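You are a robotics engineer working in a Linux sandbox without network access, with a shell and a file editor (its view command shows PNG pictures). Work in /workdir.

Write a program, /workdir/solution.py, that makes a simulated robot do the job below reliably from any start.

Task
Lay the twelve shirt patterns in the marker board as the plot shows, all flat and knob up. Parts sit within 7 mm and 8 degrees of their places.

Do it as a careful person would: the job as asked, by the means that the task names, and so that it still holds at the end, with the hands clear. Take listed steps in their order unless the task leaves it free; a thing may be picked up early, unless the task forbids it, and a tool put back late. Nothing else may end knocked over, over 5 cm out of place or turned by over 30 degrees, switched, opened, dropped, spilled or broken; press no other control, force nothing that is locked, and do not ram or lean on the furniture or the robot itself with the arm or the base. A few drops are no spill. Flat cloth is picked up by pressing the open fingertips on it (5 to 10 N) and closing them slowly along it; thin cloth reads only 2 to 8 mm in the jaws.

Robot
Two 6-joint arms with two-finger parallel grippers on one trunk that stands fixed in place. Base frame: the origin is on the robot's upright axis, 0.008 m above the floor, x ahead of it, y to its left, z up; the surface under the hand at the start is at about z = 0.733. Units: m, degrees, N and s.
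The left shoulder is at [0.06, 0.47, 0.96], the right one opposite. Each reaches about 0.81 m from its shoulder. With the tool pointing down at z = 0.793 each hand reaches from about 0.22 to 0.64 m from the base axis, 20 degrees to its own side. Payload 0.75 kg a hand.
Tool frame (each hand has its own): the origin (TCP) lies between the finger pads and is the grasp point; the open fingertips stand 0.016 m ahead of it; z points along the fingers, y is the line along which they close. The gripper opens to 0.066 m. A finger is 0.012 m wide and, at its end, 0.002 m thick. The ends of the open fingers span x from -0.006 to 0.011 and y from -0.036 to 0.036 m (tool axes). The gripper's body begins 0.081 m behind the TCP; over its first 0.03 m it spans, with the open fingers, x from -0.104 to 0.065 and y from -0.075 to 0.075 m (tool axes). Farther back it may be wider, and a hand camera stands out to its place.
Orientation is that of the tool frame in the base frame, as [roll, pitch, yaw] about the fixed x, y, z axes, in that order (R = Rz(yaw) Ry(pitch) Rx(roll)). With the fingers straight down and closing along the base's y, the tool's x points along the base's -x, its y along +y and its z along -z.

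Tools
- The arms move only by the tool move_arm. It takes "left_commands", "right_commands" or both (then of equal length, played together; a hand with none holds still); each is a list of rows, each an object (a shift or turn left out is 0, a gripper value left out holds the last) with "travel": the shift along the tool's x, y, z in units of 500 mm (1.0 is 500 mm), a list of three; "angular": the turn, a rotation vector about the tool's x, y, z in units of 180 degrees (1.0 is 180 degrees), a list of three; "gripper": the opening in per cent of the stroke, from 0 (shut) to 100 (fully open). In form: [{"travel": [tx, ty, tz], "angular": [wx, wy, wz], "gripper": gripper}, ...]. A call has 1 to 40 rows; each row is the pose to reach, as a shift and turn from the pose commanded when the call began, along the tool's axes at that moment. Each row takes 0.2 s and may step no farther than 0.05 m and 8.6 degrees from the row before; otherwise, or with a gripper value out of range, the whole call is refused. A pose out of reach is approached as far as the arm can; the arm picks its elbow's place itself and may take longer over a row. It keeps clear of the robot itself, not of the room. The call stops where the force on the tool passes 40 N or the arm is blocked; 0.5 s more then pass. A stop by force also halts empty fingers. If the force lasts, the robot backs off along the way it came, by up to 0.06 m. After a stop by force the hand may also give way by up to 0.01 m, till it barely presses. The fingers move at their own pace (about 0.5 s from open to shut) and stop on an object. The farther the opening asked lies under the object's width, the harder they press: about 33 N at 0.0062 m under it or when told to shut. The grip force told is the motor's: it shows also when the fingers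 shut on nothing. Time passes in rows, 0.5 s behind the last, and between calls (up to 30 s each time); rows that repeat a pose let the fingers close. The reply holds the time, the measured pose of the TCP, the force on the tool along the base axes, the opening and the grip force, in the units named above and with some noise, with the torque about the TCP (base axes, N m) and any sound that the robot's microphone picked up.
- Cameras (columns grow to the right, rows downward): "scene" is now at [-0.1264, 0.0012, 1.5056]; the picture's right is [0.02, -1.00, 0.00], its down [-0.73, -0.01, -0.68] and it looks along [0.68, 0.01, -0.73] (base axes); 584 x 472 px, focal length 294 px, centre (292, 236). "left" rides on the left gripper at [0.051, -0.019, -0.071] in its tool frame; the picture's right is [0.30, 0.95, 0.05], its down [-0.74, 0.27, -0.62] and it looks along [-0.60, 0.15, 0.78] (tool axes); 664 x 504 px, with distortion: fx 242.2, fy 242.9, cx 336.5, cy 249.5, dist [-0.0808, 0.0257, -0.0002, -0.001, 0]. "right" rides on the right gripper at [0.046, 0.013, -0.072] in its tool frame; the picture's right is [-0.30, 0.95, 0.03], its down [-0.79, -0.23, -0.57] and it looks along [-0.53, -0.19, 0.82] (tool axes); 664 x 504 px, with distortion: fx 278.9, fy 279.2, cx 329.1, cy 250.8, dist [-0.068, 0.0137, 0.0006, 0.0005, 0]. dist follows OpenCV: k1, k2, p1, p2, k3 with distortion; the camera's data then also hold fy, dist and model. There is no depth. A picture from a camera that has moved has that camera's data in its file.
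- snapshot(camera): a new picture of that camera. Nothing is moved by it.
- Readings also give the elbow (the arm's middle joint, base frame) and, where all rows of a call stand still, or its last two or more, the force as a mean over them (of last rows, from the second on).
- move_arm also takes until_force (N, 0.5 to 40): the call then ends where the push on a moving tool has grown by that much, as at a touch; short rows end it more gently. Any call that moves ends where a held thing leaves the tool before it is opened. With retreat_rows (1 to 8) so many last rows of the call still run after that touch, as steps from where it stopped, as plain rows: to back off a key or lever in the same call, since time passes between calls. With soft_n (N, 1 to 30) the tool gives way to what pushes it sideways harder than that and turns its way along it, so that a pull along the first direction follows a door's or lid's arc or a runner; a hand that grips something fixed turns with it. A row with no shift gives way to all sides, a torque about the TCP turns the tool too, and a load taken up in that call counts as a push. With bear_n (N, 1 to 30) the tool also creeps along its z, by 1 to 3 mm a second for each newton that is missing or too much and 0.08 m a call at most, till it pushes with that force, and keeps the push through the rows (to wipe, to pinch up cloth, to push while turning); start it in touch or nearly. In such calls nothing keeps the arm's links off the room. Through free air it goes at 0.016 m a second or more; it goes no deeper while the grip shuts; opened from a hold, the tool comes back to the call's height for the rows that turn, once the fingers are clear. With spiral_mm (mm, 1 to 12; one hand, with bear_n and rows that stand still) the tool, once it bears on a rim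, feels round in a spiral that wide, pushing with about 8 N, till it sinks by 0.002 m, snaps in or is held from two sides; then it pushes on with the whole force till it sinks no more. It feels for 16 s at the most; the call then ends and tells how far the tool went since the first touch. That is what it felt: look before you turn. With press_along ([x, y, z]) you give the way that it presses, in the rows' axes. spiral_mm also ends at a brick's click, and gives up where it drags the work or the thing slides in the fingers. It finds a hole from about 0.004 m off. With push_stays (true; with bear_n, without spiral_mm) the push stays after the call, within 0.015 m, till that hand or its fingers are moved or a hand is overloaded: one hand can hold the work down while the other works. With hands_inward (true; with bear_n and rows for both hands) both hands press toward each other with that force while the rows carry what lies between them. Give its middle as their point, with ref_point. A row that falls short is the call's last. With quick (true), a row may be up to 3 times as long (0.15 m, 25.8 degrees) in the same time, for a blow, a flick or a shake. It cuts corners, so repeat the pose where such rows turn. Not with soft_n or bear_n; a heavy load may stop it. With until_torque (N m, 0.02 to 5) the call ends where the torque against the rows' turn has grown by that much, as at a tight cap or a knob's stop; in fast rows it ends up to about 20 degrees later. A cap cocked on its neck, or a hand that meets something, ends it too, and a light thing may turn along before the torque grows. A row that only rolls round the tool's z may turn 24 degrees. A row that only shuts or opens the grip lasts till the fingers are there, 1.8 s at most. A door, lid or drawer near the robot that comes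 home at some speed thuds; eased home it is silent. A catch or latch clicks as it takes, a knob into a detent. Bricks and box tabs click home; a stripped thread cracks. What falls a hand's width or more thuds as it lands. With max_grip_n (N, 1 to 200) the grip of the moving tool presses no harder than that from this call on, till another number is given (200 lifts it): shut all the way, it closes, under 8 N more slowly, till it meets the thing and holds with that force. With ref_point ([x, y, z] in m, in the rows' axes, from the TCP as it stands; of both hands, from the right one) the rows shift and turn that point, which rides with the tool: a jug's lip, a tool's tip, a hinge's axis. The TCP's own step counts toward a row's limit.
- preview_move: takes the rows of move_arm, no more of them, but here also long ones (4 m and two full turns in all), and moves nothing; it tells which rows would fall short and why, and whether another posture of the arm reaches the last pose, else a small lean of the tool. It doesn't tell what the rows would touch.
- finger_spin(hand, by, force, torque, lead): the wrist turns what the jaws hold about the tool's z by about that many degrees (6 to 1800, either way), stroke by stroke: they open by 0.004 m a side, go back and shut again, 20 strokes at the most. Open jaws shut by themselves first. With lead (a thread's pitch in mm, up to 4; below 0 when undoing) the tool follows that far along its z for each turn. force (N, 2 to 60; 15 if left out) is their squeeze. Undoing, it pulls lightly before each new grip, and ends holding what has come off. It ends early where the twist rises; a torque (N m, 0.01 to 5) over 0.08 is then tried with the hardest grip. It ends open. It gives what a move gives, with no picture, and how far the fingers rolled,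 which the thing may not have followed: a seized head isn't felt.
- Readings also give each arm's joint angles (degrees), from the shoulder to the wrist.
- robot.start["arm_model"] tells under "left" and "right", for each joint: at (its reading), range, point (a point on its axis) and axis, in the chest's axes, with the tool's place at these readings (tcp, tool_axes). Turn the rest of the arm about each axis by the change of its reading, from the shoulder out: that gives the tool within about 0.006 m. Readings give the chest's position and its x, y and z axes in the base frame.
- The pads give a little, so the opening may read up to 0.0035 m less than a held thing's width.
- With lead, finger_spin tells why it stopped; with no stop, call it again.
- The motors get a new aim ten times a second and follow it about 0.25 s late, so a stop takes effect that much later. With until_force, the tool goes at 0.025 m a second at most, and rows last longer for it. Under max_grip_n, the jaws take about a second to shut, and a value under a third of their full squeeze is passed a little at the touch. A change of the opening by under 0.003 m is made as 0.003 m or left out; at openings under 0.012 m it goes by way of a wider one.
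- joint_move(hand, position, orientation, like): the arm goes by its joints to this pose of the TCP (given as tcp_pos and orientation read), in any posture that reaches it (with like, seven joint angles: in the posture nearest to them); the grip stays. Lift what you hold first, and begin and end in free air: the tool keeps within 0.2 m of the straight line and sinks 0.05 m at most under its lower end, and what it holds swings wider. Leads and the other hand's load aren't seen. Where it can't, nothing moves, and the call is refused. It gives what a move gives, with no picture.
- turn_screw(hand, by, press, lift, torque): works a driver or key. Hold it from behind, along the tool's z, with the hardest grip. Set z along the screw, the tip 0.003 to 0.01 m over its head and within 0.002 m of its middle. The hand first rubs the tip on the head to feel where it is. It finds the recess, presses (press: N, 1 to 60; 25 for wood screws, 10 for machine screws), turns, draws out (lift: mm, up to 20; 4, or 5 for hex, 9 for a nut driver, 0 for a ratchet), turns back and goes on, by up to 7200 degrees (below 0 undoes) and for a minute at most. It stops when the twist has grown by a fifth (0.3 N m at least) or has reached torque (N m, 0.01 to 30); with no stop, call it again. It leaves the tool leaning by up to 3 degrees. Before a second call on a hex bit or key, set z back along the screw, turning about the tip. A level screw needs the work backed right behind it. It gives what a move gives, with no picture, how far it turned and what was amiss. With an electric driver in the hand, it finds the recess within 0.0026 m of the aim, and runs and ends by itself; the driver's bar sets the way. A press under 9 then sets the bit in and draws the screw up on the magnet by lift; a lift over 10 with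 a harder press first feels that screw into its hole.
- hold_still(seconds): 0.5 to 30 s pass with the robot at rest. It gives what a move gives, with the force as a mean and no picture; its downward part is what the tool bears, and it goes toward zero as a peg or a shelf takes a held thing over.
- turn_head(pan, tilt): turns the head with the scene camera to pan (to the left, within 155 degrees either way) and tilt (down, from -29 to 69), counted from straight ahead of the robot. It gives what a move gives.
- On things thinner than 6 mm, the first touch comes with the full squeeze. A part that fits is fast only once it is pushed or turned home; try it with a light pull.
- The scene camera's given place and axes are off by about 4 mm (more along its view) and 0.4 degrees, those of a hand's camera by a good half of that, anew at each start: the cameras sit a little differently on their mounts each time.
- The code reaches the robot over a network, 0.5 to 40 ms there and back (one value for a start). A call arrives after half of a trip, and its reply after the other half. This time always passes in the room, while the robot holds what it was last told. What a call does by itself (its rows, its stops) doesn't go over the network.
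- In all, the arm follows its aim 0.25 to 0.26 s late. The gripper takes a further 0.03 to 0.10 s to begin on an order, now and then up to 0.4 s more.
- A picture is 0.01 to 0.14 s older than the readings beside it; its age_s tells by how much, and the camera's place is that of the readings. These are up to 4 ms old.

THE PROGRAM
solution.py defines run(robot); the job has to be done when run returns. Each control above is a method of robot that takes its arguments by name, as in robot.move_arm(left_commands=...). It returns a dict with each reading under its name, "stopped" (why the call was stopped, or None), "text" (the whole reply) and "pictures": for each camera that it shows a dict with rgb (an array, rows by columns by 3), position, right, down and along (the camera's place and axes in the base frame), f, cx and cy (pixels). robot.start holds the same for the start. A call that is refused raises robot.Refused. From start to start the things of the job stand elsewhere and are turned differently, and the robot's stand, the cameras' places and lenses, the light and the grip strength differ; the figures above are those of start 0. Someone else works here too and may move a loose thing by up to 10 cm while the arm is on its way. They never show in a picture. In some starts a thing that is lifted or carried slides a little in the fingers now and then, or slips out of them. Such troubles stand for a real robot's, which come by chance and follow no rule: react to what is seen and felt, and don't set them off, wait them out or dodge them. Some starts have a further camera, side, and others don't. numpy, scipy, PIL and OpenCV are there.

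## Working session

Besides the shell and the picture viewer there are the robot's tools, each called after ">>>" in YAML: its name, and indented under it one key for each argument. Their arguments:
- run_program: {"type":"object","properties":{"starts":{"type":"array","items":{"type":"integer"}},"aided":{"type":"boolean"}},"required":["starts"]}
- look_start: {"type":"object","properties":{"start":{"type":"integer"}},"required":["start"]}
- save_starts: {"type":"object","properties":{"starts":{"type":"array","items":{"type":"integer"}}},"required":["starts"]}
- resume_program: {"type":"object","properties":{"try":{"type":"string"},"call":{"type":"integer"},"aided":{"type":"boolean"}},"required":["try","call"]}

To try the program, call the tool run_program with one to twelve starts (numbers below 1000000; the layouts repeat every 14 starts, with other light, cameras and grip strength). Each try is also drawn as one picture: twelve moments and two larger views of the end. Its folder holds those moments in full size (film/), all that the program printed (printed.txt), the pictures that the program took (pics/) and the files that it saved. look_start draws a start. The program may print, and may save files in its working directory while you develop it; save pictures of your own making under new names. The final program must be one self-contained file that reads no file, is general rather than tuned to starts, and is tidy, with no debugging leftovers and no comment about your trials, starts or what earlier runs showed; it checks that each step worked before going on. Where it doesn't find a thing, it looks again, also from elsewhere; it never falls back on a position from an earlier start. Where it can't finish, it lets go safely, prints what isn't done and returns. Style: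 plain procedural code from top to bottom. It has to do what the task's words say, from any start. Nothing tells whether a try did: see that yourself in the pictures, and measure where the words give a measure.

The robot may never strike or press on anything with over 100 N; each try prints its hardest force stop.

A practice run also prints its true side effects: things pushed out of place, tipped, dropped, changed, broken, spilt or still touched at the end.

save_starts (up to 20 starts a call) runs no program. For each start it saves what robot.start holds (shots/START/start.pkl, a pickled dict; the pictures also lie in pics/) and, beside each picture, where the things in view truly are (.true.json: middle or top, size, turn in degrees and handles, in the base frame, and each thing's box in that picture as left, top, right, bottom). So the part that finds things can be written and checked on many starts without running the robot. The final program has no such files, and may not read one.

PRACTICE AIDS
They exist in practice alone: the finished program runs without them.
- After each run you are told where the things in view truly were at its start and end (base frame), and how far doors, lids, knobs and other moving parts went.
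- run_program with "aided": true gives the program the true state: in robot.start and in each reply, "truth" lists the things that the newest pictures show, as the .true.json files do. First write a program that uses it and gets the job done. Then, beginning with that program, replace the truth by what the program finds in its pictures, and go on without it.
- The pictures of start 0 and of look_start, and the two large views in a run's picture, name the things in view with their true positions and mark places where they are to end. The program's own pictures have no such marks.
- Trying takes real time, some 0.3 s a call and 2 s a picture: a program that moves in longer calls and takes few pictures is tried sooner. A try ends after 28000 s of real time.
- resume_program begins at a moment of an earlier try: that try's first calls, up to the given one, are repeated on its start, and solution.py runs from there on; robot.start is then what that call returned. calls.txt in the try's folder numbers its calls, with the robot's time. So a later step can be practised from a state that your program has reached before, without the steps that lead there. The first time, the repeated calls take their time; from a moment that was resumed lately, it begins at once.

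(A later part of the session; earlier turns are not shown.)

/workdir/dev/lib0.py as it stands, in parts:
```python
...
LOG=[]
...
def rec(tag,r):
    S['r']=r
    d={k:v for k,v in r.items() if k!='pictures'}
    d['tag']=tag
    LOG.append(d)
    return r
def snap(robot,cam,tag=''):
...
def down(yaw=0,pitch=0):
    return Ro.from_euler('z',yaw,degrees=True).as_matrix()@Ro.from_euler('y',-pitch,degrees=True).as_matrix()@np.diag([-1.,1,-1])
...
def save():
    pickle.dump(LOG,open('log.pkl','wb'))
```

View /workdir/runs/003_start0/film.png

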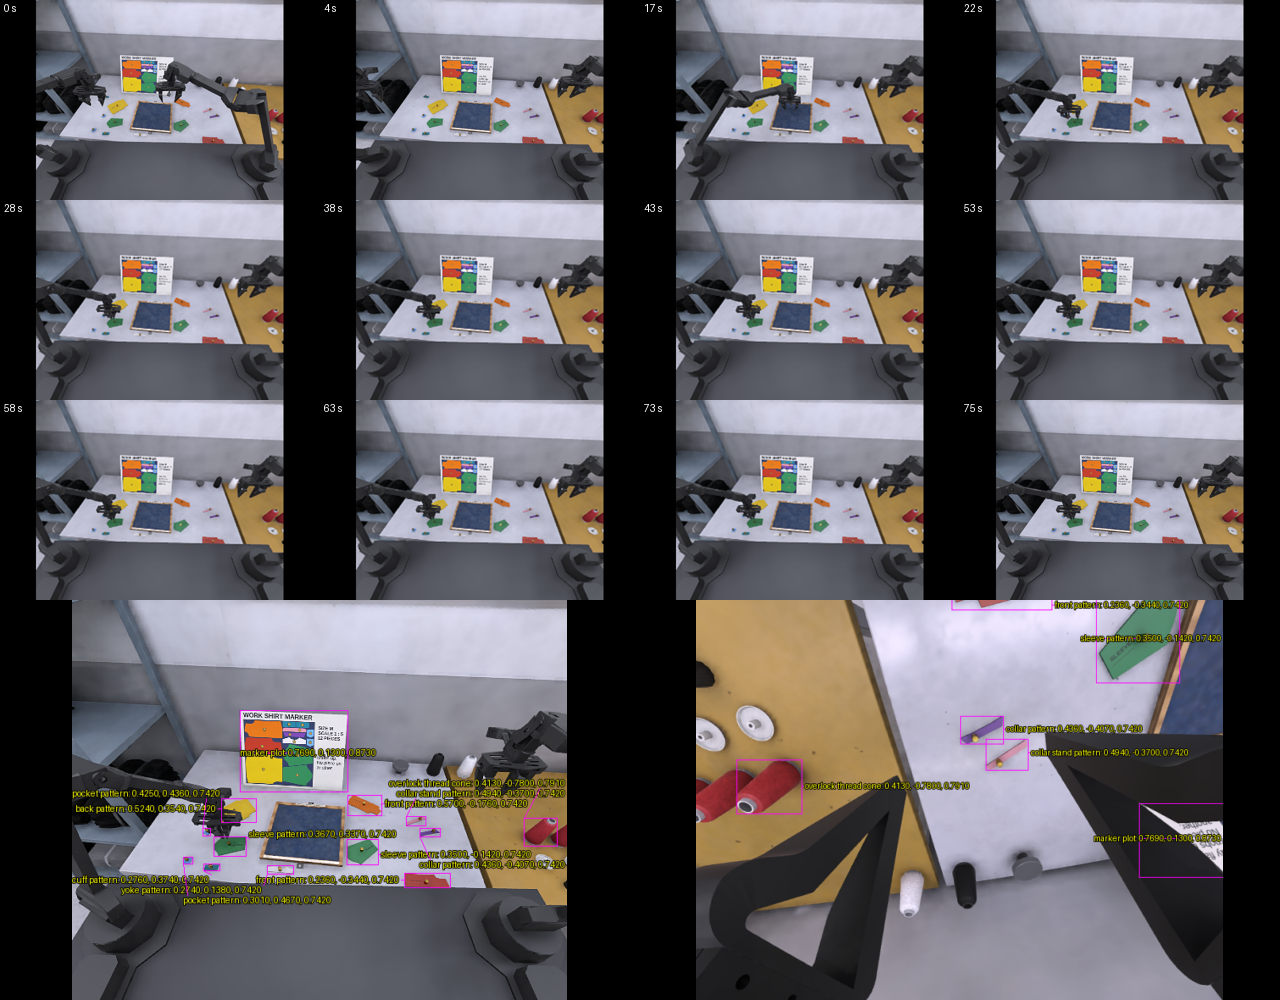

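```bash
cd /workdir && cat > dev/mont.py <<'E'
import sys,cv2,numpy as np
out=sys.argv[1]; cols=int(sys.argv[2]); sc=float(sys.argv[3]); fs=sys.argv[4:]
ims=[]
for f in fs:
    im=cv2.imread(f); im=cv2.resize(im,(int(664*sc),int(504*sc)),interpolation=cv2.INTER_CUBIC if sc>1 else cv2.INTER_AREA)
    cv2.putText(im,f.split('/')[-1][:-4],(5,18),0,.55,(0,255,255),2); ims.append(im)
while len(ims)%cols: ims.append(ims[0]*0)
cv2.imwrite(out,np.vstack([np.hstack(ims[i:i+cols]) for i in range(0,len(ims),cols)]))
E
P=runs/003_start0/pics; python3 dev/mont.py dev/a.png 3 0.9 $P/005_left.png $P/007_left.png $P/010_left.png $P/012_left.png $P/014_left.png $P/018_left.png $P/020_left.png $P/026_left.png $P/028_left.png; head -32 runs/003_start0/calls.txt | cut -c1-150
```

```text
1 2.8 s move_arm
2 4.5 s move_arm
3 4.5 s snapshot
4 8.0 s move_arm
5 8.0 s snapshot
6 9.2 s move_arm
7 9.2 s snapshot
8 10.7 s move_arm
9 10.7 s snapshot
10 11.8 s move_arm
11 11.9 s snapshot
12 13.0 s move_arm
13 13.0 s snapshot
14 15.1 s move_arm
15 16.7 s move_arm
16 16.7 s snapshot
17 18.0 s move_arm
18 18.0 s snapshot
19 18.9 s move_arm
20 20.7 s move_arm
21 20.7 s snapshot
22 21.8 s move_arm
23 21.8 s snapshot
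24 23.1 s move_arm
25 23.2 s snapshot
26 23.9 s move_arm
27 24.6 s move_arm
28 25.3 s move_arm
29 26.1 s move_arm
30 26.8 s move_arm
31 27.5 s move_arm
32 28.2 s move_arm
```

View /workdir/dev/a.png

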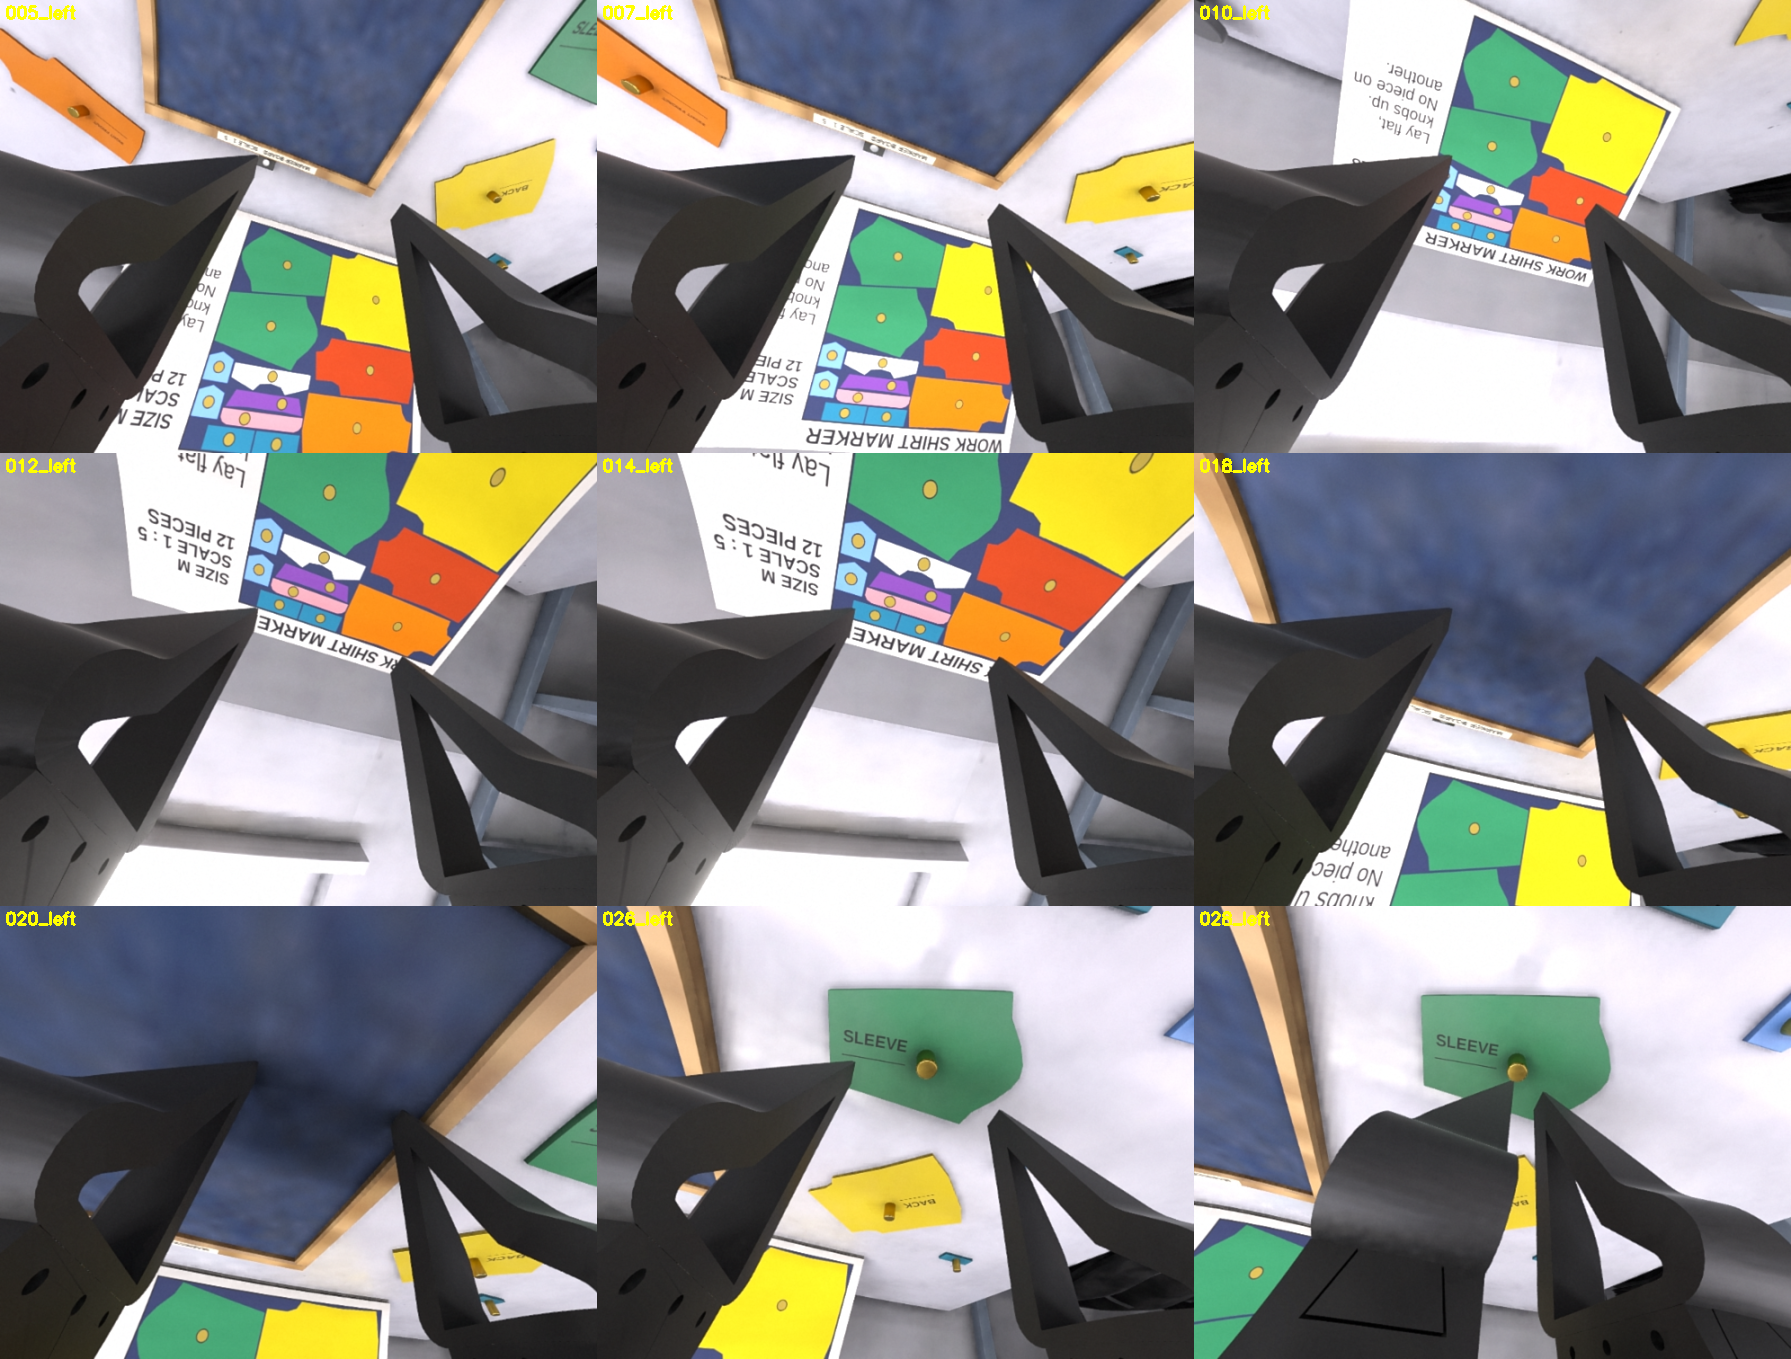

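```bash
cd /workdir && cat > dev/t1.py <<'E'
import cv2,numpy as np,json
P='runs/003_start0/pics/'
def und(n):
    c=json.load(open(P+n+'.json')); K=np.array([[c['f'],0,c['cx']],[0,c['fy'],c['cy']],[0,0,1]]); return cv2.imread(P+n+'.png'),K,np.array(c['dist'])
im,K,D=und('028_left')
a=cv2.resize(im[80:280,240:480],None,fx=4,fy=4,interpolation=cv2.INTER_CUBIC)
im,K,D=und('014_left')
b=cv2.resize(im[20:220,240:480][::-1,::-1],None,fx=4,fy=4,interpolation=cv2.INTER_CUBIC)
cv2.imwrite('dev/a.png',np.hstack([a,b]))
E
python3 dev/t1.py; python3 - <<'E'
import pickle
L=pickle.load(open('/workdir/runs/003_start0/log.pkl','rb'))
print(L[1].keys()); print(L[3]['truth'][-3:] if isinstance(L[3]['truth'],list) else L[3]['truth'])
print([ (i,len(l.get('truth',[]))) for i,l in enumerate(L[:30])])
E
```

```text
dict_keys(['stopped', 'text', 'clock', 'left_tcp_pos', 'left_orientation', 'left_force', 'left_torque', 'left_width', 'left_gripper_force', 'left_joint angles', 'left_elbow', 'right_tcp_pos', 'right_orientation', 'right_force', 'right_torque', 'right_width', 'right_gripper_force', 'right_joint angles', 'right_elbow', "right joints allow a turn about the tool's z of", 'chest position', 'chest axes', 'head pan, tilt', 'truth', 'tag', 'cmd'])
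[{'name': 'pocket pattern', 'centre': [0.425, 0.436, 0.742], 'size': [0.025, 0.028, 0.019], 'yaw': 65.0, 'tilt': 0, 'foot_top_z': [0.732, 0.751]}, {'name': 'pocket pattern', 'centre': [0.301, 0.467, 0.742], 'size': [0.025, 0.028, 0.019], 'yaw': -178.0, 'tilt': 0, 'foot_top_z': [0.732, 0.751]}, {'name': 'overlock thread cone', 'centre': [0.413, -0.78, 0.791], 'size': [0.057, 0.057, 0.116], 'yaw': -95.0, 'tilt': 0, 'foot_top_z': [0.732, 0.849]}]
[(0, 12), (1, 13), (2, 13), (3, 13), (4, 14), (5, 14), (6, 14), (7, 14), (8, 14), (9, 14), (10, 14), (11, 14), (12, 14), (13, 14), (14, 14), (15, 14), (16, 14), (17, 14), (18, 14), (19, 14), (20, 14), (21, 14), (22, 14), (23, 14), (24, 14), (25, 14), (26, 14), (27, 14), (28, 14), (29, 14)]
```

View /workdir/dev/a.png

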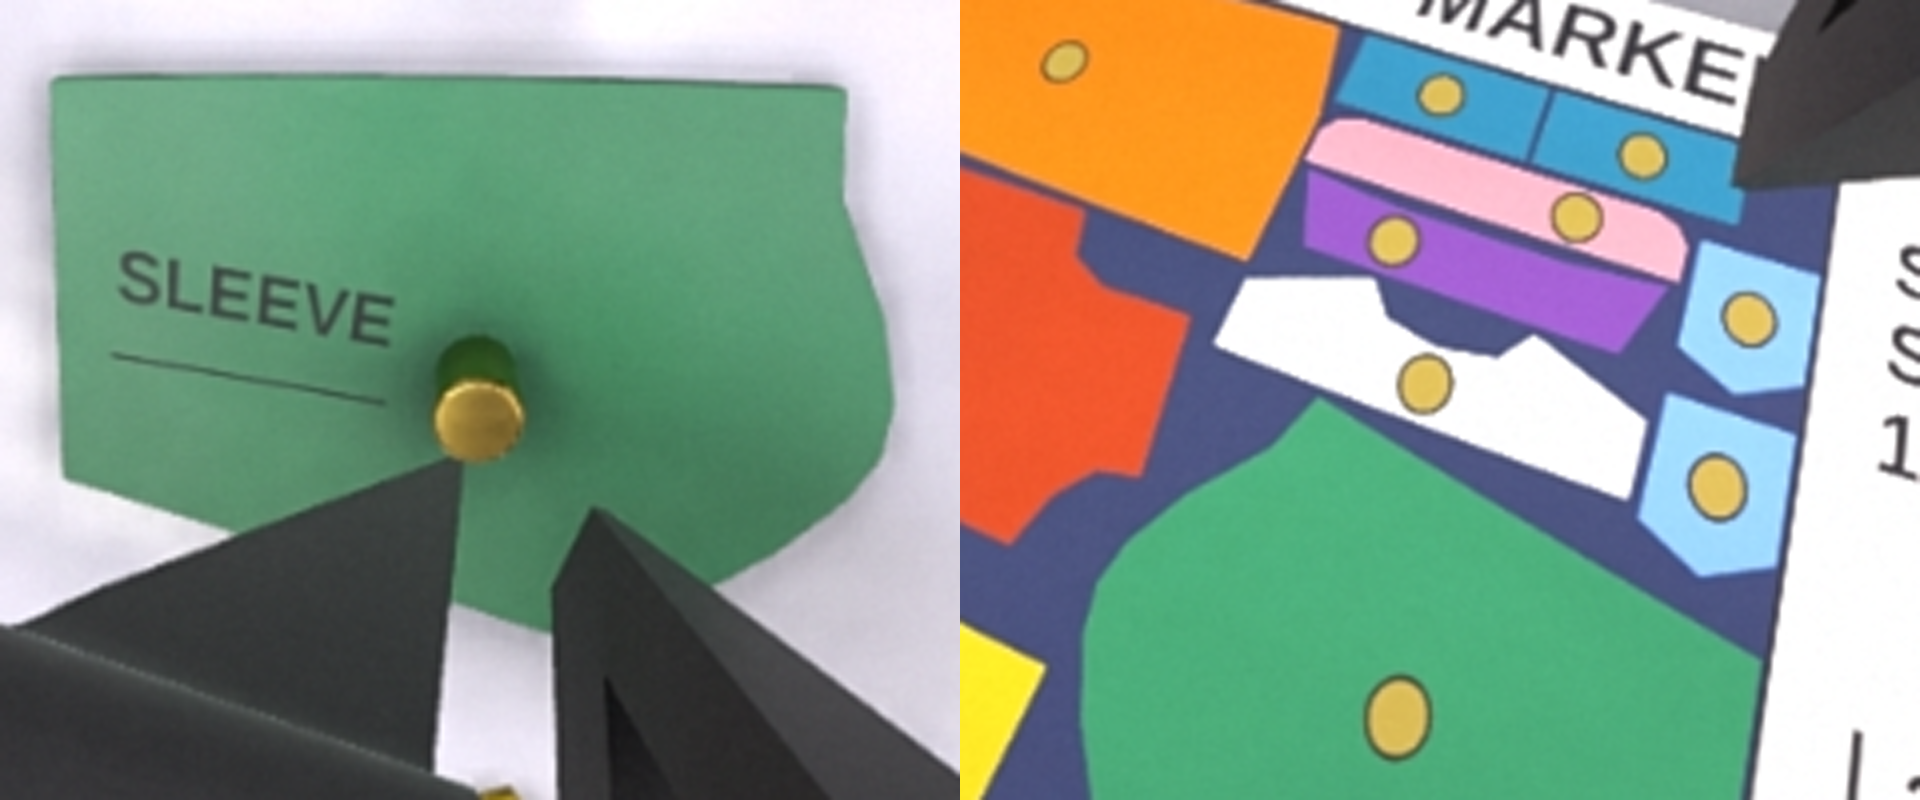

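```bash
cd /workdir && cat > dev/lib1.py <<'E'
C={}
def jm(robot,h,P,R,tag='jm'):
    r=rec(tag,robot.joint_move(hand=h,position=list(map(float,P)),orientation=list(Ro.from_matrix(R).as_euler('xyz',degrees=True))))
    C[h]=(np.array(P,float),R); LOG[-1]['C']=(h,)+C[h]
    return r
def path(robot,h,poses,grip=None,tag='',step=0.04,**kw):
    p0,R0=C[h]; rows=[]; p,R=p0,R0
    for P,Rt in poses:
        P=np.array(P,float); w=Ro.from_matrix(R.T@Rt).as_rotvec()
        n=int(max(1,np.ceil(np.linalg.norm(P-p)/step),np.ceil(np.degrees(np.linalg.norm(w))/8)))
        for k in range(1,n+1):
            pk=p+(P-p)*k/n; Rk=R@Ro.from_rotvec(w*k/n).as_matrix()
            rows.append({'travel':list(R0.T@(pk-p0)/0.5),'angular':list(Ro.from_matrix(R0.T@Rk).as_rotvec()/np.pi)})
            if grip is not None: rows[-1]['gripper']=grip
        p,R=P,Rt
    r=rec(tag,robot.move_arm(**{h+'_commands':rows},**kw))
    C[h]=(p,R); LOG[-1]['C']=(h,p,R)
    if r['stopped']: print('STOP',tag,r['stopped'])
    return r
def go(robot,h,P,R,**kw):
    return path(robot,h,[(P,R),(P,R)],**kw)
E
cat dev/lib0.py dev/lib1.py > solution.py; cat >> solution.py <<'E'
def run(robot):
    rec('start',robot.start)
    r=robot.preview_move(left_commands=[{'travel':[0,0,0.1]}]); print(r)
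    r=robot.preview_move(left_commands=[{'travel':[-1.5,0,0.1]}]); print(r['text'])
    r=jm(robot,'right',[0.30,-0.55,1.05],down()); print(r['clock'],r['right_tcp_pos'],r['right_orientation'])
    r=jm(robot,'left',[0.30,0.55,1.05],down()); print(r['clock'],r['left_tcp_pos'],r['left_orientation'])
    r=snap(robot,'scene')
    T=r['truth']
    pl=[t for t in T if t['name']=='marker plot'][0]; px,py=pl['centre'][:2]
    a=np.radians(pl['yaw']+90); ex=np.array([np.cos(a),np.sin(a),0]); ey=np.array([-np.sin(a),np.cos(a),0])
    B=np.array([px,py,0])-0.32*ex-0.05*ey
    rng=np.random.default_rng(0)
    for h,sg in (('left',1),('right',-1)):
        for dx,dy,z,pit in [(0.06,0.10,0.98,48),(0.09,0.1,0.98,55),(0.09,0.06,1.02,50),(0.09,0.14,1.0,52),(0.16,0.04,1.0,55),(0.16,0.15,1.0,55),(0.14,0.04,0.9,45),(0.14,0.15,0.9,45),(0.21,0.04,1.0,50)]:
            go(robot,h,B+dx*ex+dy*ey+[0,0,z],down(np.degrees(a)-sg*10,pit)); snap(robot,h,'plot')
        go(robot,h,B+[-0.05,0,0.98],down())
        for k in range(26):
            yaw=-sg*45+[0,40,80,120,60,0,-40,-80,-120,-60][k%10]+rng.uniform(-15,15)
            z=rng.uniform(0.86,1.0); pit=rng.uniform(-12,15)
            P=B+[rng.uniform(-.03,.03),rng.uniform(-.03,.03),z]-(z-0.73)*np.tan(np.radians(8+pit))*np.array([np.cos(np.radians(yaw)),np.sin(np.radians(yaw)),0])
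            go(robot,h,P,down(yaw,pit)@Ro.from_euler('x',rng.uniform(-10,10),degrees=True).as_matrix()); snap(robot,h,'board')
        go(robot,h,B+[0,0,0.9],down())
        for t in T:
            if 'pattern' in t['name'] and t['centre'][1]*sg>0:
                x,y=t['centre'][:2]
                for yaw,z in ((0,0.86),(-sg*50,0.81),(sg*50,0.80)):
                    if x<0.3: z+=0.03; x=max(x,0.3)
                    go(robot,h,[x,y,z],down(yaw)); snap(robot,h,'piece '+t['name'])
                go(robot,h,[x,y,0.86],down())
        P=B+[0,0,0.80]; R=down()
        go(robot,h,P+[0,0,0.05],R)
        go(robot,h,P,R,tag='A')
        for k in range(8): path(robot,h,[(P,R)],tag='zero')
        d=np.array([1,sg*1,0.])/2**.5
        for k in range(36): P=P+d*0.00025; path(robot,h,[(P,R)],tag='tan')
        for k in range(10):
            P=P+rng.uniform(-.003,.003,3)
            u=np.array([1,-sg,0.])/2**.5*0.3+d*0.6+[0,0,1]
            path(robot,h,[(P+u*0.012*(1-i/12)*(-1)**i,R) for i in range(13)],tag='dither')
        go(robot,h,P+[0,0,0.15],R)
        go(robot,h,[0.30,sg*0.55,1.05],down())
    save()
E
```

```text
(no output)
```

>>> run_program:
  starts: [0,3,6]
  aided: true

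```text
start 0: the program crashed; ended at 4 s after 5 calls; force stops 0; side effects: none; picture: runs/004_start0/film.png
truly, at the start (base frame, m): back pattern middle [0.524, 0.354, 0.742], turned -51.0 degrees; front pattern middle [0.236, -0.344, 0.742], turned -92.0 degrees; front pattern middle [0.57, -0.176, 0.742], turned -123.0 degrees; sleeve pattern middle [0.367, 0.337, 0.742], turned 97.0 degrees; sleeve pattern middle [0.35, -0.142, 0.742], turned 122.0 degrees; yoke pattern middle [0.274, 0.138, 0.742], turned -94.0 degrees; collar pattern middle [0.436, -0.407, 0.742], turned 104.0 degrees; collar stand pattern middle [0.494, -0.37, 0.742], turned -68.0 degrees; cuff pattern middle [0.627, 0.483, 0.742], turned -100.0 degrees; cuff pattern middle [0.276, 0.374, 0.742], turned 92.0 degrees; pocket pattern middle [0.425, 0.436, 0.742], turned 65.0 degrees; pocket pattern middle [0.301, 0.467, 0.742], turned -178.0 degrees
truly, at the end (base frame, m): back pattern middle [0.524, 0.354, 0.742], turned -51.0 degrees; front pattern middle [0.236, -0.344, 0.742], turned -92.0 degrees; front pattern middle [0.57, -0.176, 0.742], turned -123.0 degrees; sleeve pattern middle [0.367, 0.337, 0.742], turned 97.0 degrees; sleeve pattern middle [0.35, -0.142, 0.742], turned 122.0 degrees; yoke pattern middle [0.274, 0.138, 0.742], turned -94.0 degrees; collar pattern middle [0.436, -0.407, 0.742], turned 104.0 degrees; collar stand pattern middle [0.494, -0.37, 0.742], turned -68.0 degrees; cuff pattern middle [0.627, 0.483, 0.742], turned -100.0 degrees; cuff pattern middle [0.276, 0.374, 0.742], turned 92.0 degrees; pocket pattern middle [0.425, 0.436, 0.742], turned 65.0 degrees; pocket pattern middle [0.301, 0.467, 0.742], turned -178.0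 degrees; overlock thread cone middle [0.413, -0.78, 0.791], turned -95.0 degrees; cone dish middle [0.32, -0.773, 0.742], turned -95.0 degrees; overlock thread cone middle [0.406, -0.872, 0.791], turned -95.0 degrees; cone dish middle [0.312, -0.867, 0.742], turned -95.0 degrees
: '', 'truth': [{'name': 'back pattern', 'centre': [0.524, 0.354, 0.742], 'size': [0.141, 0.113, 0.019], 'yaw': -51.0, 'tilt': 0, 'foot_top_z': [0.733, 0.751]}, {'name': 'front pattern', 'centre': [0.236, -0.344, 0.742], 'size': [0.141, 0.059, 0.019], 'yaw': -92.0, 'tilt': 0, 'foot_top_z': [0.732, 0.751]}, {'name': 'front pattern', 'centre': [0.57, -0.176, 0.742], 'size': [0.141, 0.059, 0.019], 'yaw': -123.0, 'tilt': 0, 'foot_top_z': [0.732, 0.751]}, {'name': 'sleeve pattern', 'centre': [0.367, 0.337, 0.742], 'size': [0.115, 0.083, 0.019], 'yaw': 97.0, 'tilt': 0, 'foot_top_z': [0.732, 0.751]}, {'name': 'sleeve pattern', 'centre': [0.35, -0.142, 0.742], 'size': [0.115, 0.083, 0.019], 'yaw': 122.0, 'tilt': 0, 'foot_top_z': [0.733, 0.751]}, {'name': 'yoke pattern', 'centre': [0.274, 0.138, 0.742], 'size': [0.087, 0.023, 0.019], 'yaw': -94.0, 'tilt': 0, 'foot_top_z': [0.732, 0.751]}, {'name': 'collar pattern', 'centre': [0.436, -0.407, 0.742], 'size': [0.083, 0.016, 0.019], 'yaw': 104.0, 'tilt': 0, 'foot_top_z': [0.732, 0.751]}, {'name': 'collar stand pattern', 'centre': [0.494, -0.37, 0.742], 'size': [0.087, 0.013, 0.019], 'yaw': -68.0, 'tilt': 0, 'foot_top_z': [0.732, 0.751]}, {'name': 'cuff pattern', 'centre': [0.627, 0.483, 0.742], 'size': [0.047, 0.019, 0.019], 'yaw': -100.0, 'tilt': 0, 'foot_top_z': [0.732, 0.751]}, {'name': 'cuff pattern', 'centre': [0.276, 0.374, 0.742], 'size': [0.047, 0.019, 0.019], 'yaw': 92.0, 'tilt': 0, 'foot_top_z': [0.732, 0.751]}, {'name': 'pocket pattern', 'centre':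 [0.425, 0.436, 0.742], 'size': [0.025, 0.028, 0.019], 'yaw': 65.0, 'tilt': 0, 'foot_top_z': [0.732, 0.751]}, {'name': 'pocket pattern', 'centre': [0.301, 0.467, 0.742], 'size': [0.025, 0.028, 0.019], 'yaw': -178.0, 'tilt': 0, 'foot_top_z': [0.732, 0.751]}], 'pictures': {}}
left hand would fall short: row 1 (row 1: the arm is stretched; short by 0.461 m and 0.0 degrees; no clear posture reaches the last pose from here)
2.2 [0.3007, -0.5497, 1.0459] [179.6, -0.9, 180.0]
3.8 [0.299, 0.5487, 1.0413] [-179.4, -1.4, 179.9]
Traceback (most recent call last):
  File "solution.py", line 70, in run
    pl=[t for t in T if t['name']=='marker plot'][0]; px,py=pl['centre'][:2]
       ~~~~~~~~~~~~~~~~~~~~~~~~~~~~~~~~~~~~~~~~~~^^^
IndexError: list index out of range

start 3: the program crashed; ended at 4 s after 5 calls; force stops 0; side effects: none; picture: runs/004_start3/film.png
truly, at the start (base frame, m): back pattern middle [0.538, 0.431, 0.744], turned -163.0 degrees; front pattern middle [0.445, -0.177, 0.744], turned -98.0 degrees; front pattern middle [0.32, -0.191, 0.744], turned 103.0 degrees; sleeve pattern middle [0.327, 0.472, 0.744], turned 143.0 degrees; sleeve pattern middle [0.565, -0.345, 0.744], turned 36.0 degrees; yoke pattern middle [0.26, 0.282, 0.744], turned 109.0 degrees; collar pattern middle [0.412, -0.342, 0.744], turned 88.0 degrees; collar stand pattern middle [0.373, -0.367, 0.744], turned 94.0 degrees; cuff pattern middle [0.654, 0.493, 0.744], turned -100.0 degrees; cuff pattern middle [0.608, 0.193, 0.744], turned -96.0 degrees; pocket pattern middle [0.532, 0.307, 0.744], turned -93.0 degrees; pocket pattern middle [0.313, 0.285, 0.744], turned 18.0 degrees
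truly, at the end (base frame, m): back pattern middle [0.538, 0.431, 0.744], turned -163.0 degrees; front pattern middle [0.445, -0.177, 0.744], turned -98.0 degrees; front pattern middle [0.32, -0.191, 0.744], turned 103.0 degrees; sleeve pattern middle [0.327, 0.472, 0.744], turned 143.0 degrees; sleeve pattern middle [0.565, -0.345, 0.744], turned 36.0 degrees; yoke pattern middle [0.26, 0.282, 0.744], turned 109.0 degrees; collar pattern middle [0.412, -0.342, 0.744], turned 88.0 degrees; collar stand pattern middle [0.373, -0.367, 0.744], turned 94.0 degrees; cuff pattern middle [0.654, 0.493, 0.744], turned -100.0 degrees; cuff pattern middle [0.608, 0.193, 0.744], turned -96.0 degrees; pocket pattern middle [0.532, 0.307, 0.744], turned -93.0 degrees; pocket pattern middle [0.313, 0.285, 0.744], turned 18.0 degrees; cone dish middle [0.433, -0.754, 0.742], turned -87.0 degrees; overlock thread cone middle [0.527, -0.749, 0.791], turned -87.0 degrees
: '', 'truth': [{'name': 'back pattern', 'centre': [0.538, 0.431, 0.744], 'size': [0.155, 0.124, 0.021], 'yaw': -163.0, 'tilt': 0, 'foot_top_z': [0.733, 0.754]}, {'name': 'front pattern', 'centre': [0.445, -0.177, 0.744], 'size': [0.155, 0.065, 0.021], 'yaw': -98.0, 'tilt': 0, 'foot_top_z': [0.733, 0.754]}, {'name': 'front pattern', 'centre': [0.32, -0.191, 0.744], 'size': [0.155, 0.065, 0.021], 'yaw': 103.0, 'tilt': 0, 'foot_top_z': [0.733, 0.754]}, {'name': 'sleeve pattern', 'centre': [0.327, 0.472, 0.744], 'size': [0.126, 0.091, 0.021], 'yaw': 143.0, 'tilt': 0, 'foot_top_z': [0.733, 0.754]}, {'name': 'sleeve pattern', 'centre': [0.565, -0.345, 0.744], 'size': [0.126, 0.091, 0.021], 'yaw': 36.0, 'tilt': 0, 'foot_top_z': [0.733, 0.754]}, {'name': 'yoke pattern', 'centre': [0.26, 0.282, 0.744], 'size': [0.095, 0.025,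 0.021], 'yaw': 109.0, 'tilt': 0, 'foot_top_z': [0.733, 0.754]}, {'name': 'collar pattern', 'centre': [0.412, -0.342, 0.744], 'size': [0.091, 0.018, 0.021], 'yaw': 88.0, 'tilt': 0, 'foot_top_z': [0.733, 0.754]}, {'name': 'collar stand pattern', 'centre': [0.373, -0.367, 0.744], 'size': [0.095, 0.014, 0.021], 'yaw': 94.0, 'tilt': 0, 'foot_top_z': [0.733, 0.754]}, {'name': 'cuff pattern', 'centre': [0.654, 0.493, 0.744], 'size': [0.052, 0.021, 0.021], 'yaw': -100.0, 'tilt': 0, 'foot_top_z': [0.733, 0.754]}, {'name': 'cuff pattern', 'centre': [0.608, 0.193, 0.744], 'size': [0.052, 0.021, 0.021], 'yaw': -96.0, 'tilt': 0, 'foot_top_z': [0.733, 0.754]}, {'name': 'pocket pattern', 'centre': [0.532, 0.307, 0.744], 'size': [0.028, 0.031, 0.021], 'yaw': -93.0, 'tilt': 0, 'foot_top_z': [0.733, 0.754]}, {'name': 'pocket pattern', 'centre': [0.313, 0.285, 0.744], 'size': [0.028, 0.031, 0.021], 'yaw': 18.0, 'tilt': 0, 'foot_top_z': [0.733, 0.754]}], 'pictures': {}}
left hand would fall short: row 1 (row 1: the arm is stretched; short by 0.559 m and 0.0 degrees; no clear posture reaches the last pose from here)
2.4 [0.3007, -0.549, 1.0465] [179.7, -1.0, 179.9]
3.6 [0.3017, 0.5508, 1.0458] [-180.0, -0.7, -179.9]
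Traceback (most recent call last):
  File "solution.py", line 70, in run
    pl=[t for t in T if t['name']=='marker plot'][0]; px,py=pl['centre'][:2]
       ~~~~~~~~~~~~~~~~~~~~~~~~~~~~~~~~~~~~~~~~~~^^^
IndexError: list index out of range

start 6: the program crashed; ended at 4 s after 5 calls; force stops 0; side effects: none; picture: runs/004_start6/film.png
truly, at the start (base frame, m): back pattern middle [0.55, 0.304, 0.747], turned -78.0 degrees; front pattern middle [0.49, 0.477, 0.747], turned -1.0 degrees; front pattern middle [0.365, -0.309, 0.747], turned 97.0 degrees; sleeve pattern middle [0.638, -0.412, 0.747], turned -122.0 degrees; sleeve pattern middle [0.527, -0.244, 0.747], turned -68.0 degrees; yoke pattern middle [0.681, -0.214, 0.747], turned -18.0 degrees; collar pattern middle [0.424, 0.246, 0.747], turned -180.0 degrees; collar stand pattern middle [0.443, -0.417, 0.747], turned -172.0 degrees; cuff pattern middle [0.323, 0.139, 0.747], turned -68.0 degrees; cuff pattern middle [0.609, 0.519, 0.747], turned 125.0 degrees; pocket pattern middle [0.541, 0.184, 0.747], turned 28.0 degrees; pocket pattern middle [0.689, 0.308, 0.747], turned -17.0 degrees
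truly, at the end (base frame, m): back pattern middle [0.55, 0.304, 0.747], turned -78.0 degrees; front pattern middle [0.49, 0.477, 0.747], turned -1.0 degrees; front pattern middle [0.365, -0.309, 0.747], turned 97.0 degrees; sleeve pattern middle [0.638, -0.412, 0.747], turned -122.0 degrees; sleeve pattern middle [0.527, -0.244, 0.747], turned -68.0 degrees; yoke pattern middle [0.681, -0.214, 0.747], turned -18.0 degrees; collar pattern middle [0.424, 0.246, 0.747], turned -180.0 degrees; collar stand pattern middle [0.443, -0.417, 0.747], turned -172.0 degrees; cuff pattern middle [0.323, 0.139, 0.747], turned -68.0 degrees; cuff pattern middle [0.609, 0.519, 0.747], turned 125.0 degrees; pocket pattern middle [0.541, 0.184, 0.747], turned 28.0 degrees; pocket pattern middle [0.689, 0.308, 0.747], turned -17.0 degrees; cone dish middle [0.45, -0.827, 0.747], turned -90.0 degrees; overlock thread cone middle [0.544, -0.827, 0.791], turned -90.0 degrees
 is in reach': '', 'truth': [{'name': 'back pattern', 'centre': [0.55, 0.304, 0.747], 'size': [0.147, 0.117, 0.02], 'yaw': -78.0, 'tilt': 0, 'foot_top_z': [0.737, 0.757]}, {'name': 'front pattern', 'centre': [0.49, 0.477, 0.747], 'size': [0.147, 0.062, 0.02], 'yaw': -1.0, 'tilt': 0, 'foot_top_z': [0.737, 0.757]}, {'name': 'front pattern', 'centre': [0.365, -0.309, 0.747], 'size': [0.147, 0.062, 0.02], 'yaw': 97.0, 'tilt': 0, 'foot_top_z': [0.737, 0.757]}, {'name': 'sleeve pattern', 'centre': [0.638, -0.412, 0.747], 'size': [0.119, 0.086, 0.02], 'yaw': -122.0, 'tilt': 0, 'foot_top_z': [0.737, 0.757]}, {'name': 'sleeve pattern', 'centre': [0.527, -0.244, 0.747], 'size': [0.119, 0.086, 0.02], 'yaw': -68.0, 'tilt': 0, 'foot_top_z': [0.737, 0.757]}, {'name': 'yoke pattern', 'centre': [0.681, -0.214, 0.747], 'size': [0.09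, 0.023, 0.02], 'yaw': -18.0, 'tilt': 0, 'foot_top_z': [0.737, 0.757]}, {'name': 'collar pattern', 'centre': [0.424, 0.246, 0.747], 'size': [0.086, 0.017, 0.02], 'yaw': -180.0, 'tilt': 0, 'foot_top_z': [0.737, 0.757]}, {'name': 'collar stand pattern', 'centre': [0.443, -0.417, 0.747], 'size': [0.09, 0.014, 0.02], 'yaw': -172.0, 'tilt': 0, 'foot_top_z': [0.737, 0.757]}, {'name': 'cuff pattern', 'centre': [0.323, 0.139, 0.747], 'size': [0.049, 0.02, 0.02], 'yaw': -68.0, 'tilt': 0, 'foot_top_z': [0.737, 0.757]}, {'name': 'cuff pattern', 'centre': [0.609, 0.519, 0.747], 'size': [0.049, 0.02, 0.02], 'yaw': 125.0, 'tilt': 0, 'foot_top_z': [0.737, 0.757]}, {'name': 'pocket pattern', 'centre': [0.541, 0.184, 0.747], 'size': [0.026, 0.029, 0.02], 'yaw': 28.0, 'tilt': 0, 'foot_top_z': [0.737, 0.757]}, {'name': 'pocket pattern', 'centre': [0.689, 0.308, 0.747], 'size': [0.026, 0.029, 0.02], 'yaw': -17.0, 'tilt': 0, 'foot_top_z': [0.737, 0.757]}], 'pictures': {}}
left hand would fall short: row 1 (row 1: the arm is stretched; short by 0.555 m and 0.0 degrees; no clear posture reaches the last pose from here)
2.2 [0.3018, -0.5493, 1.0461] [179.7, -0.5, -179.8]
4.0 [0.3013, 0.5489, 1.0461] [-179.7, -0.9, 179.9]
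Traceback (most recent call last):
  File "solution.py", line 70, in run
    pl=[t for t in T if t['name']=='marker plot'][0]; px,py=pl['centre'][:2]
       ~~~~~~~~~~~~~~~~~~~~~~~~~~~~~~~~~~~~~~~~~~^^^
IndexError: list index out of range
```

```bash
cd /workdir && cat > dev/lib2.py <<'E'
import cv2
def find_board(pic,z=0.738):
    xs=np.arange(0.66,0.2,-0.002); ys=np.arange(0.4,-0.4,-0.002)
    X,Y=np.meshgrid(xs,ys,indexing='ij'); P=np.stack([X,Y,X*0+z],-1)-pic['position']
    w=P@pic['along']; u=pic['f']*(P@pic['right'])/w+pic['cx']; v=pic['f']*(P@pic['down'])/w+pic['cy']
    im=cv2.remap(pic['rgb'],u.astype('f4'),v.astype('f4'),cv2.INTER_LINEAR).astype(float)
    im/=np.percentile(im.reshape(-1,3),70,axis=0)
    m=((im[...,2]>1.15*im[...,0])&(im[...,0]<0.55)&(im[...,2]>im[...,1])).astype('u1')
    m=cv2.morphologyEx(m,cv2.MORPH_OPEN,np.ones((5,5)))
    c=max(cv2.findContours(m,0,1)[0],key=cv2.contourArea)
    (a,b),(w,h),an=cv2.minAreaRect(c); an=(an+45)%90-45
    return np.array([0.66-b*.002,0.4-a*.002,0]),-np.radians(an),sorted([w*.002,h*.002])
E
python3 - <<'E'
import pickle,numpy as np
exec(open('/workdir/dev/lib2.py').read())
for s in (0,2,3,8,9): print(s,find_board(pickle.load(open(f'/workdir/shots/{s}/start.pkl','rb'))['pictures']['scene']))
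s=open('/workdir/solution.py').read()
a=s.index("    pl=[t for"); b=s.index("    rng=np")
s=s[:a]+"    B,a,_=find_board(r['pictures']['scene']); ex=np.array([np.cos(a),np.sin(a),0]); ey=np.array([-np.sin(a),np.cos(a),0])\n"+s[b:]
s='\n'.join(l for l in s.split('\n') if 'preview_move' not in l)
s=s.replace("def run(robot):",open('/workdir/dev/lib2.py').read()+"def run(robot):")
s=s.replace("B+dx*ex+dy*ey","B+dx*ex+(dy-0.02)*ey")
open('/workdir/solution.py','w').write(s)
E
```

```text
0 (array([0.43617213, 0.06289343, 0.        ]), np.float64(-0.09065988742783067), [0.23195259094238282, 0.2556729736328125])
2 (array([ 0.46001111, -0.00880615,  0.        ]), np.float64(0.1401017144141255), [0.2354141540527344, 0.2572239685058594])
3 (array([0.43155472, 0.08424152, 0.        ]), np.float64(0.04345093792324232), [0.25158840942382815, 0.27921447753906253])
8 (array([ 0.42903711, -0.00218347,  0.        ]), np.float64(-0.0454232791877442), [0.2363922882080078, 0.2625470886230469])
9 (array([ 0.46466747, -0.04564371,  0.        ]), np.float64(-0.034469106735381436), [0.23579087829589845, 0.2601901550292969])
```

>>> run_program:
  starts: [0,3]
  aided: true

```text
start 0: the program ran to its end; ended at 409 s after 347 calls; force stops 0; side effects: none; picture: runs/005_start0/film.png
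truly, at the start (base frame, m): back pattern middle [0.524, 0.354, 0.742], turned -51.0 degrees; front pattern middle [0.236, -0.344, 0.742], turned -92.0 degrees; front pattern middle [0.57, -0.176, 0.742], turned -123.0 degrees; sleeve pattern middle [0.367, 0.337, 0.742], turned 97.0 degrees; sleeve pattern middle [0.35, -0.142, 0.742], turned 122.0 degrees; yoke pattern middle [0.274, 0.138, 0.742], turned -94.0 degrees; collar pattern middle [0.436, -0.407, 0.742], turned 104.0 degrees; collar stand pattern middle [0.494, -0.37, 0.742], turned -68.0 degrees; cuff pattern middle [0.627, 0.483, 0.742], turned -100.0 degrees; cuff pattern middle [0.276, 0.374, 0.742], turned 92.0 degrees; pocket pattern middle [0.425, 0.436, 0.742], turned 65.0 degrees; pocket pattern middle [0.301, 0.467, 0.742], turned -178.0 degrees
truly, at the end (base frame, m): back pattern middle [0.524, 0.354, 0.742], turned -51.0 degrees; front pattern middle [0.236, -0.344, 0.742], turned -92.0 degrees; front pattern middle [0.57, -0.176, 0.742], turned -123.0 degrees; sleeve pattern middle [0.367, 0.337, 0.742], turned 97.0 degrees; sleeve pattern middle [0.35, -0.142, 0.742], turned 122.0 degrees; yoke pattern middle [0.274, 0.138, 0.742], turned -94.0 degrees; collar pattern middle [0.436, -0.407, 0.742], turned 104.0 degrees; collar stand pattern middle [0.494, -0.37, 0.742], turned -68.0 degrees; cuff pattern middle [0.627, 0.483, 0.742], turned -100.0 degrees; cuff pattern middle [0.276, 0.374, 0.742], turned 92.0 degrees; pocket pattern middle [0.425, 0.436, 0.742], turned 65.0 degrees; pocket pattern middle [0.301, 0.467, 0.742], turned -178.0 degrees; overlock thread cone middle [0.413, -0.78, 0.791], turned -95.0 degrees; cone dish middle [0.32, -0.773, 0.742], turned -95.0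 degrees; overlock thread cone middle [0.406, -0.872, 0.791], turned -95.0 degrees; cone dish middle [0.312, -0.867, 0.742], turned -95.0 degrees
2.2 [0.3007, -0.5495, 1.0458] [179.7, -1.0, 180.0]
3.7 [0.2996, 0.5485, 1.0411] [-179.3, -1.7, 180.0]

start 3: the program ran to its end; ended at 384 s after 347 calls; force stops 0; side effects: none; picture: runs/005_start3/film.png
truly, at the start (base frame, m): back pattern middle [0.538, 0.431, 0.744], turned -163.0 degrees; front pattern middle [0.445, -0.177, 0.744], turned -98.0 degrees; front pattern middle [0.32, -0.191, 0.744], turned 103.0 degrees; sleeve pattern middle [0.327, 0.472, 0.744], turned 143.0 degrees; sleeve pattern middle [0.565, -0.345, 0.744], turned 36.0 degrees; yoke pattern middle [0.26, 0.282, 0.744], turned 109.0 degrees; collar pattern middle [0.412, -0.342, 0.744], turned 88.0 degrees; collar stand pattern middle [0.373, -0.367, 0.744], turned 94.0 degrees; cuff pattern middle [0.654, 0.493, 0.744], turned -100.0 degrees; cuff pattern middle [0.608, 0.193, 0.744], turned -96.0 degrees; pocket pattern middle [0.532, 0.307, 0.744], turned -93.0 degrees; pocket pattern middle [0.313, 0.285, 0.744], turned 18.0 degrees
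truly, at the end (base frame, m): front pattern middle [0.445, -0.177, 0.744], turned -98.0 degrees; front pattern middle [0.32, -0.191, 0.744], turned 103.0 degrees; sleeve pattern middle [0.327, 0.472, 0.744], turned 143.0 degrees; sleeve pattern middle [0.565, -0.345, 0.744], turned 36.0 degrees; yoke pattern middle [0.26, 0.282, 0.744], turned 109.0 degrees; collar pattern middle [0.412, -0.342, 0.744], turned 88.0 degrees; collar stand pattern middle [0.373, -0.367, 0.744], turned 94.0 degrees; cuff pattern middle [0.654, 0.493, 0.744], turned -100.0 degrees; cuff pattern middle [0.608, 0.193, 0.744], turned -96.0 degrees; pocket pattern middle [0.532, 0.307, 0.744], turned -93.0 degrees; pocket pattern middle [0.313, 0.285, 0.744], turned 18.0 degrees; overlock thread cone middle [0.527, -0.749, 0.791], turned -87.0 degrees; overlock thread cone middle [0.532, -0.841, 0.791], turned -87.0 degrees; cone dish middle [0.433, -0.754, 0.742], turned -87.0 degrees; cone dish middle [0.438, -0.849, 0.742], turned -87.0 degrees; overlock thread cone middle [0.537, -0.934, 0.791], turned -87.0 degrees
2.3 [0.3008, -0.5497, 1.0462] [179.7, -0.9, 179.9]
3.6 [0.3024, 0.5507, 1.0457] [-179.8, -0.9, -179.8]
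```

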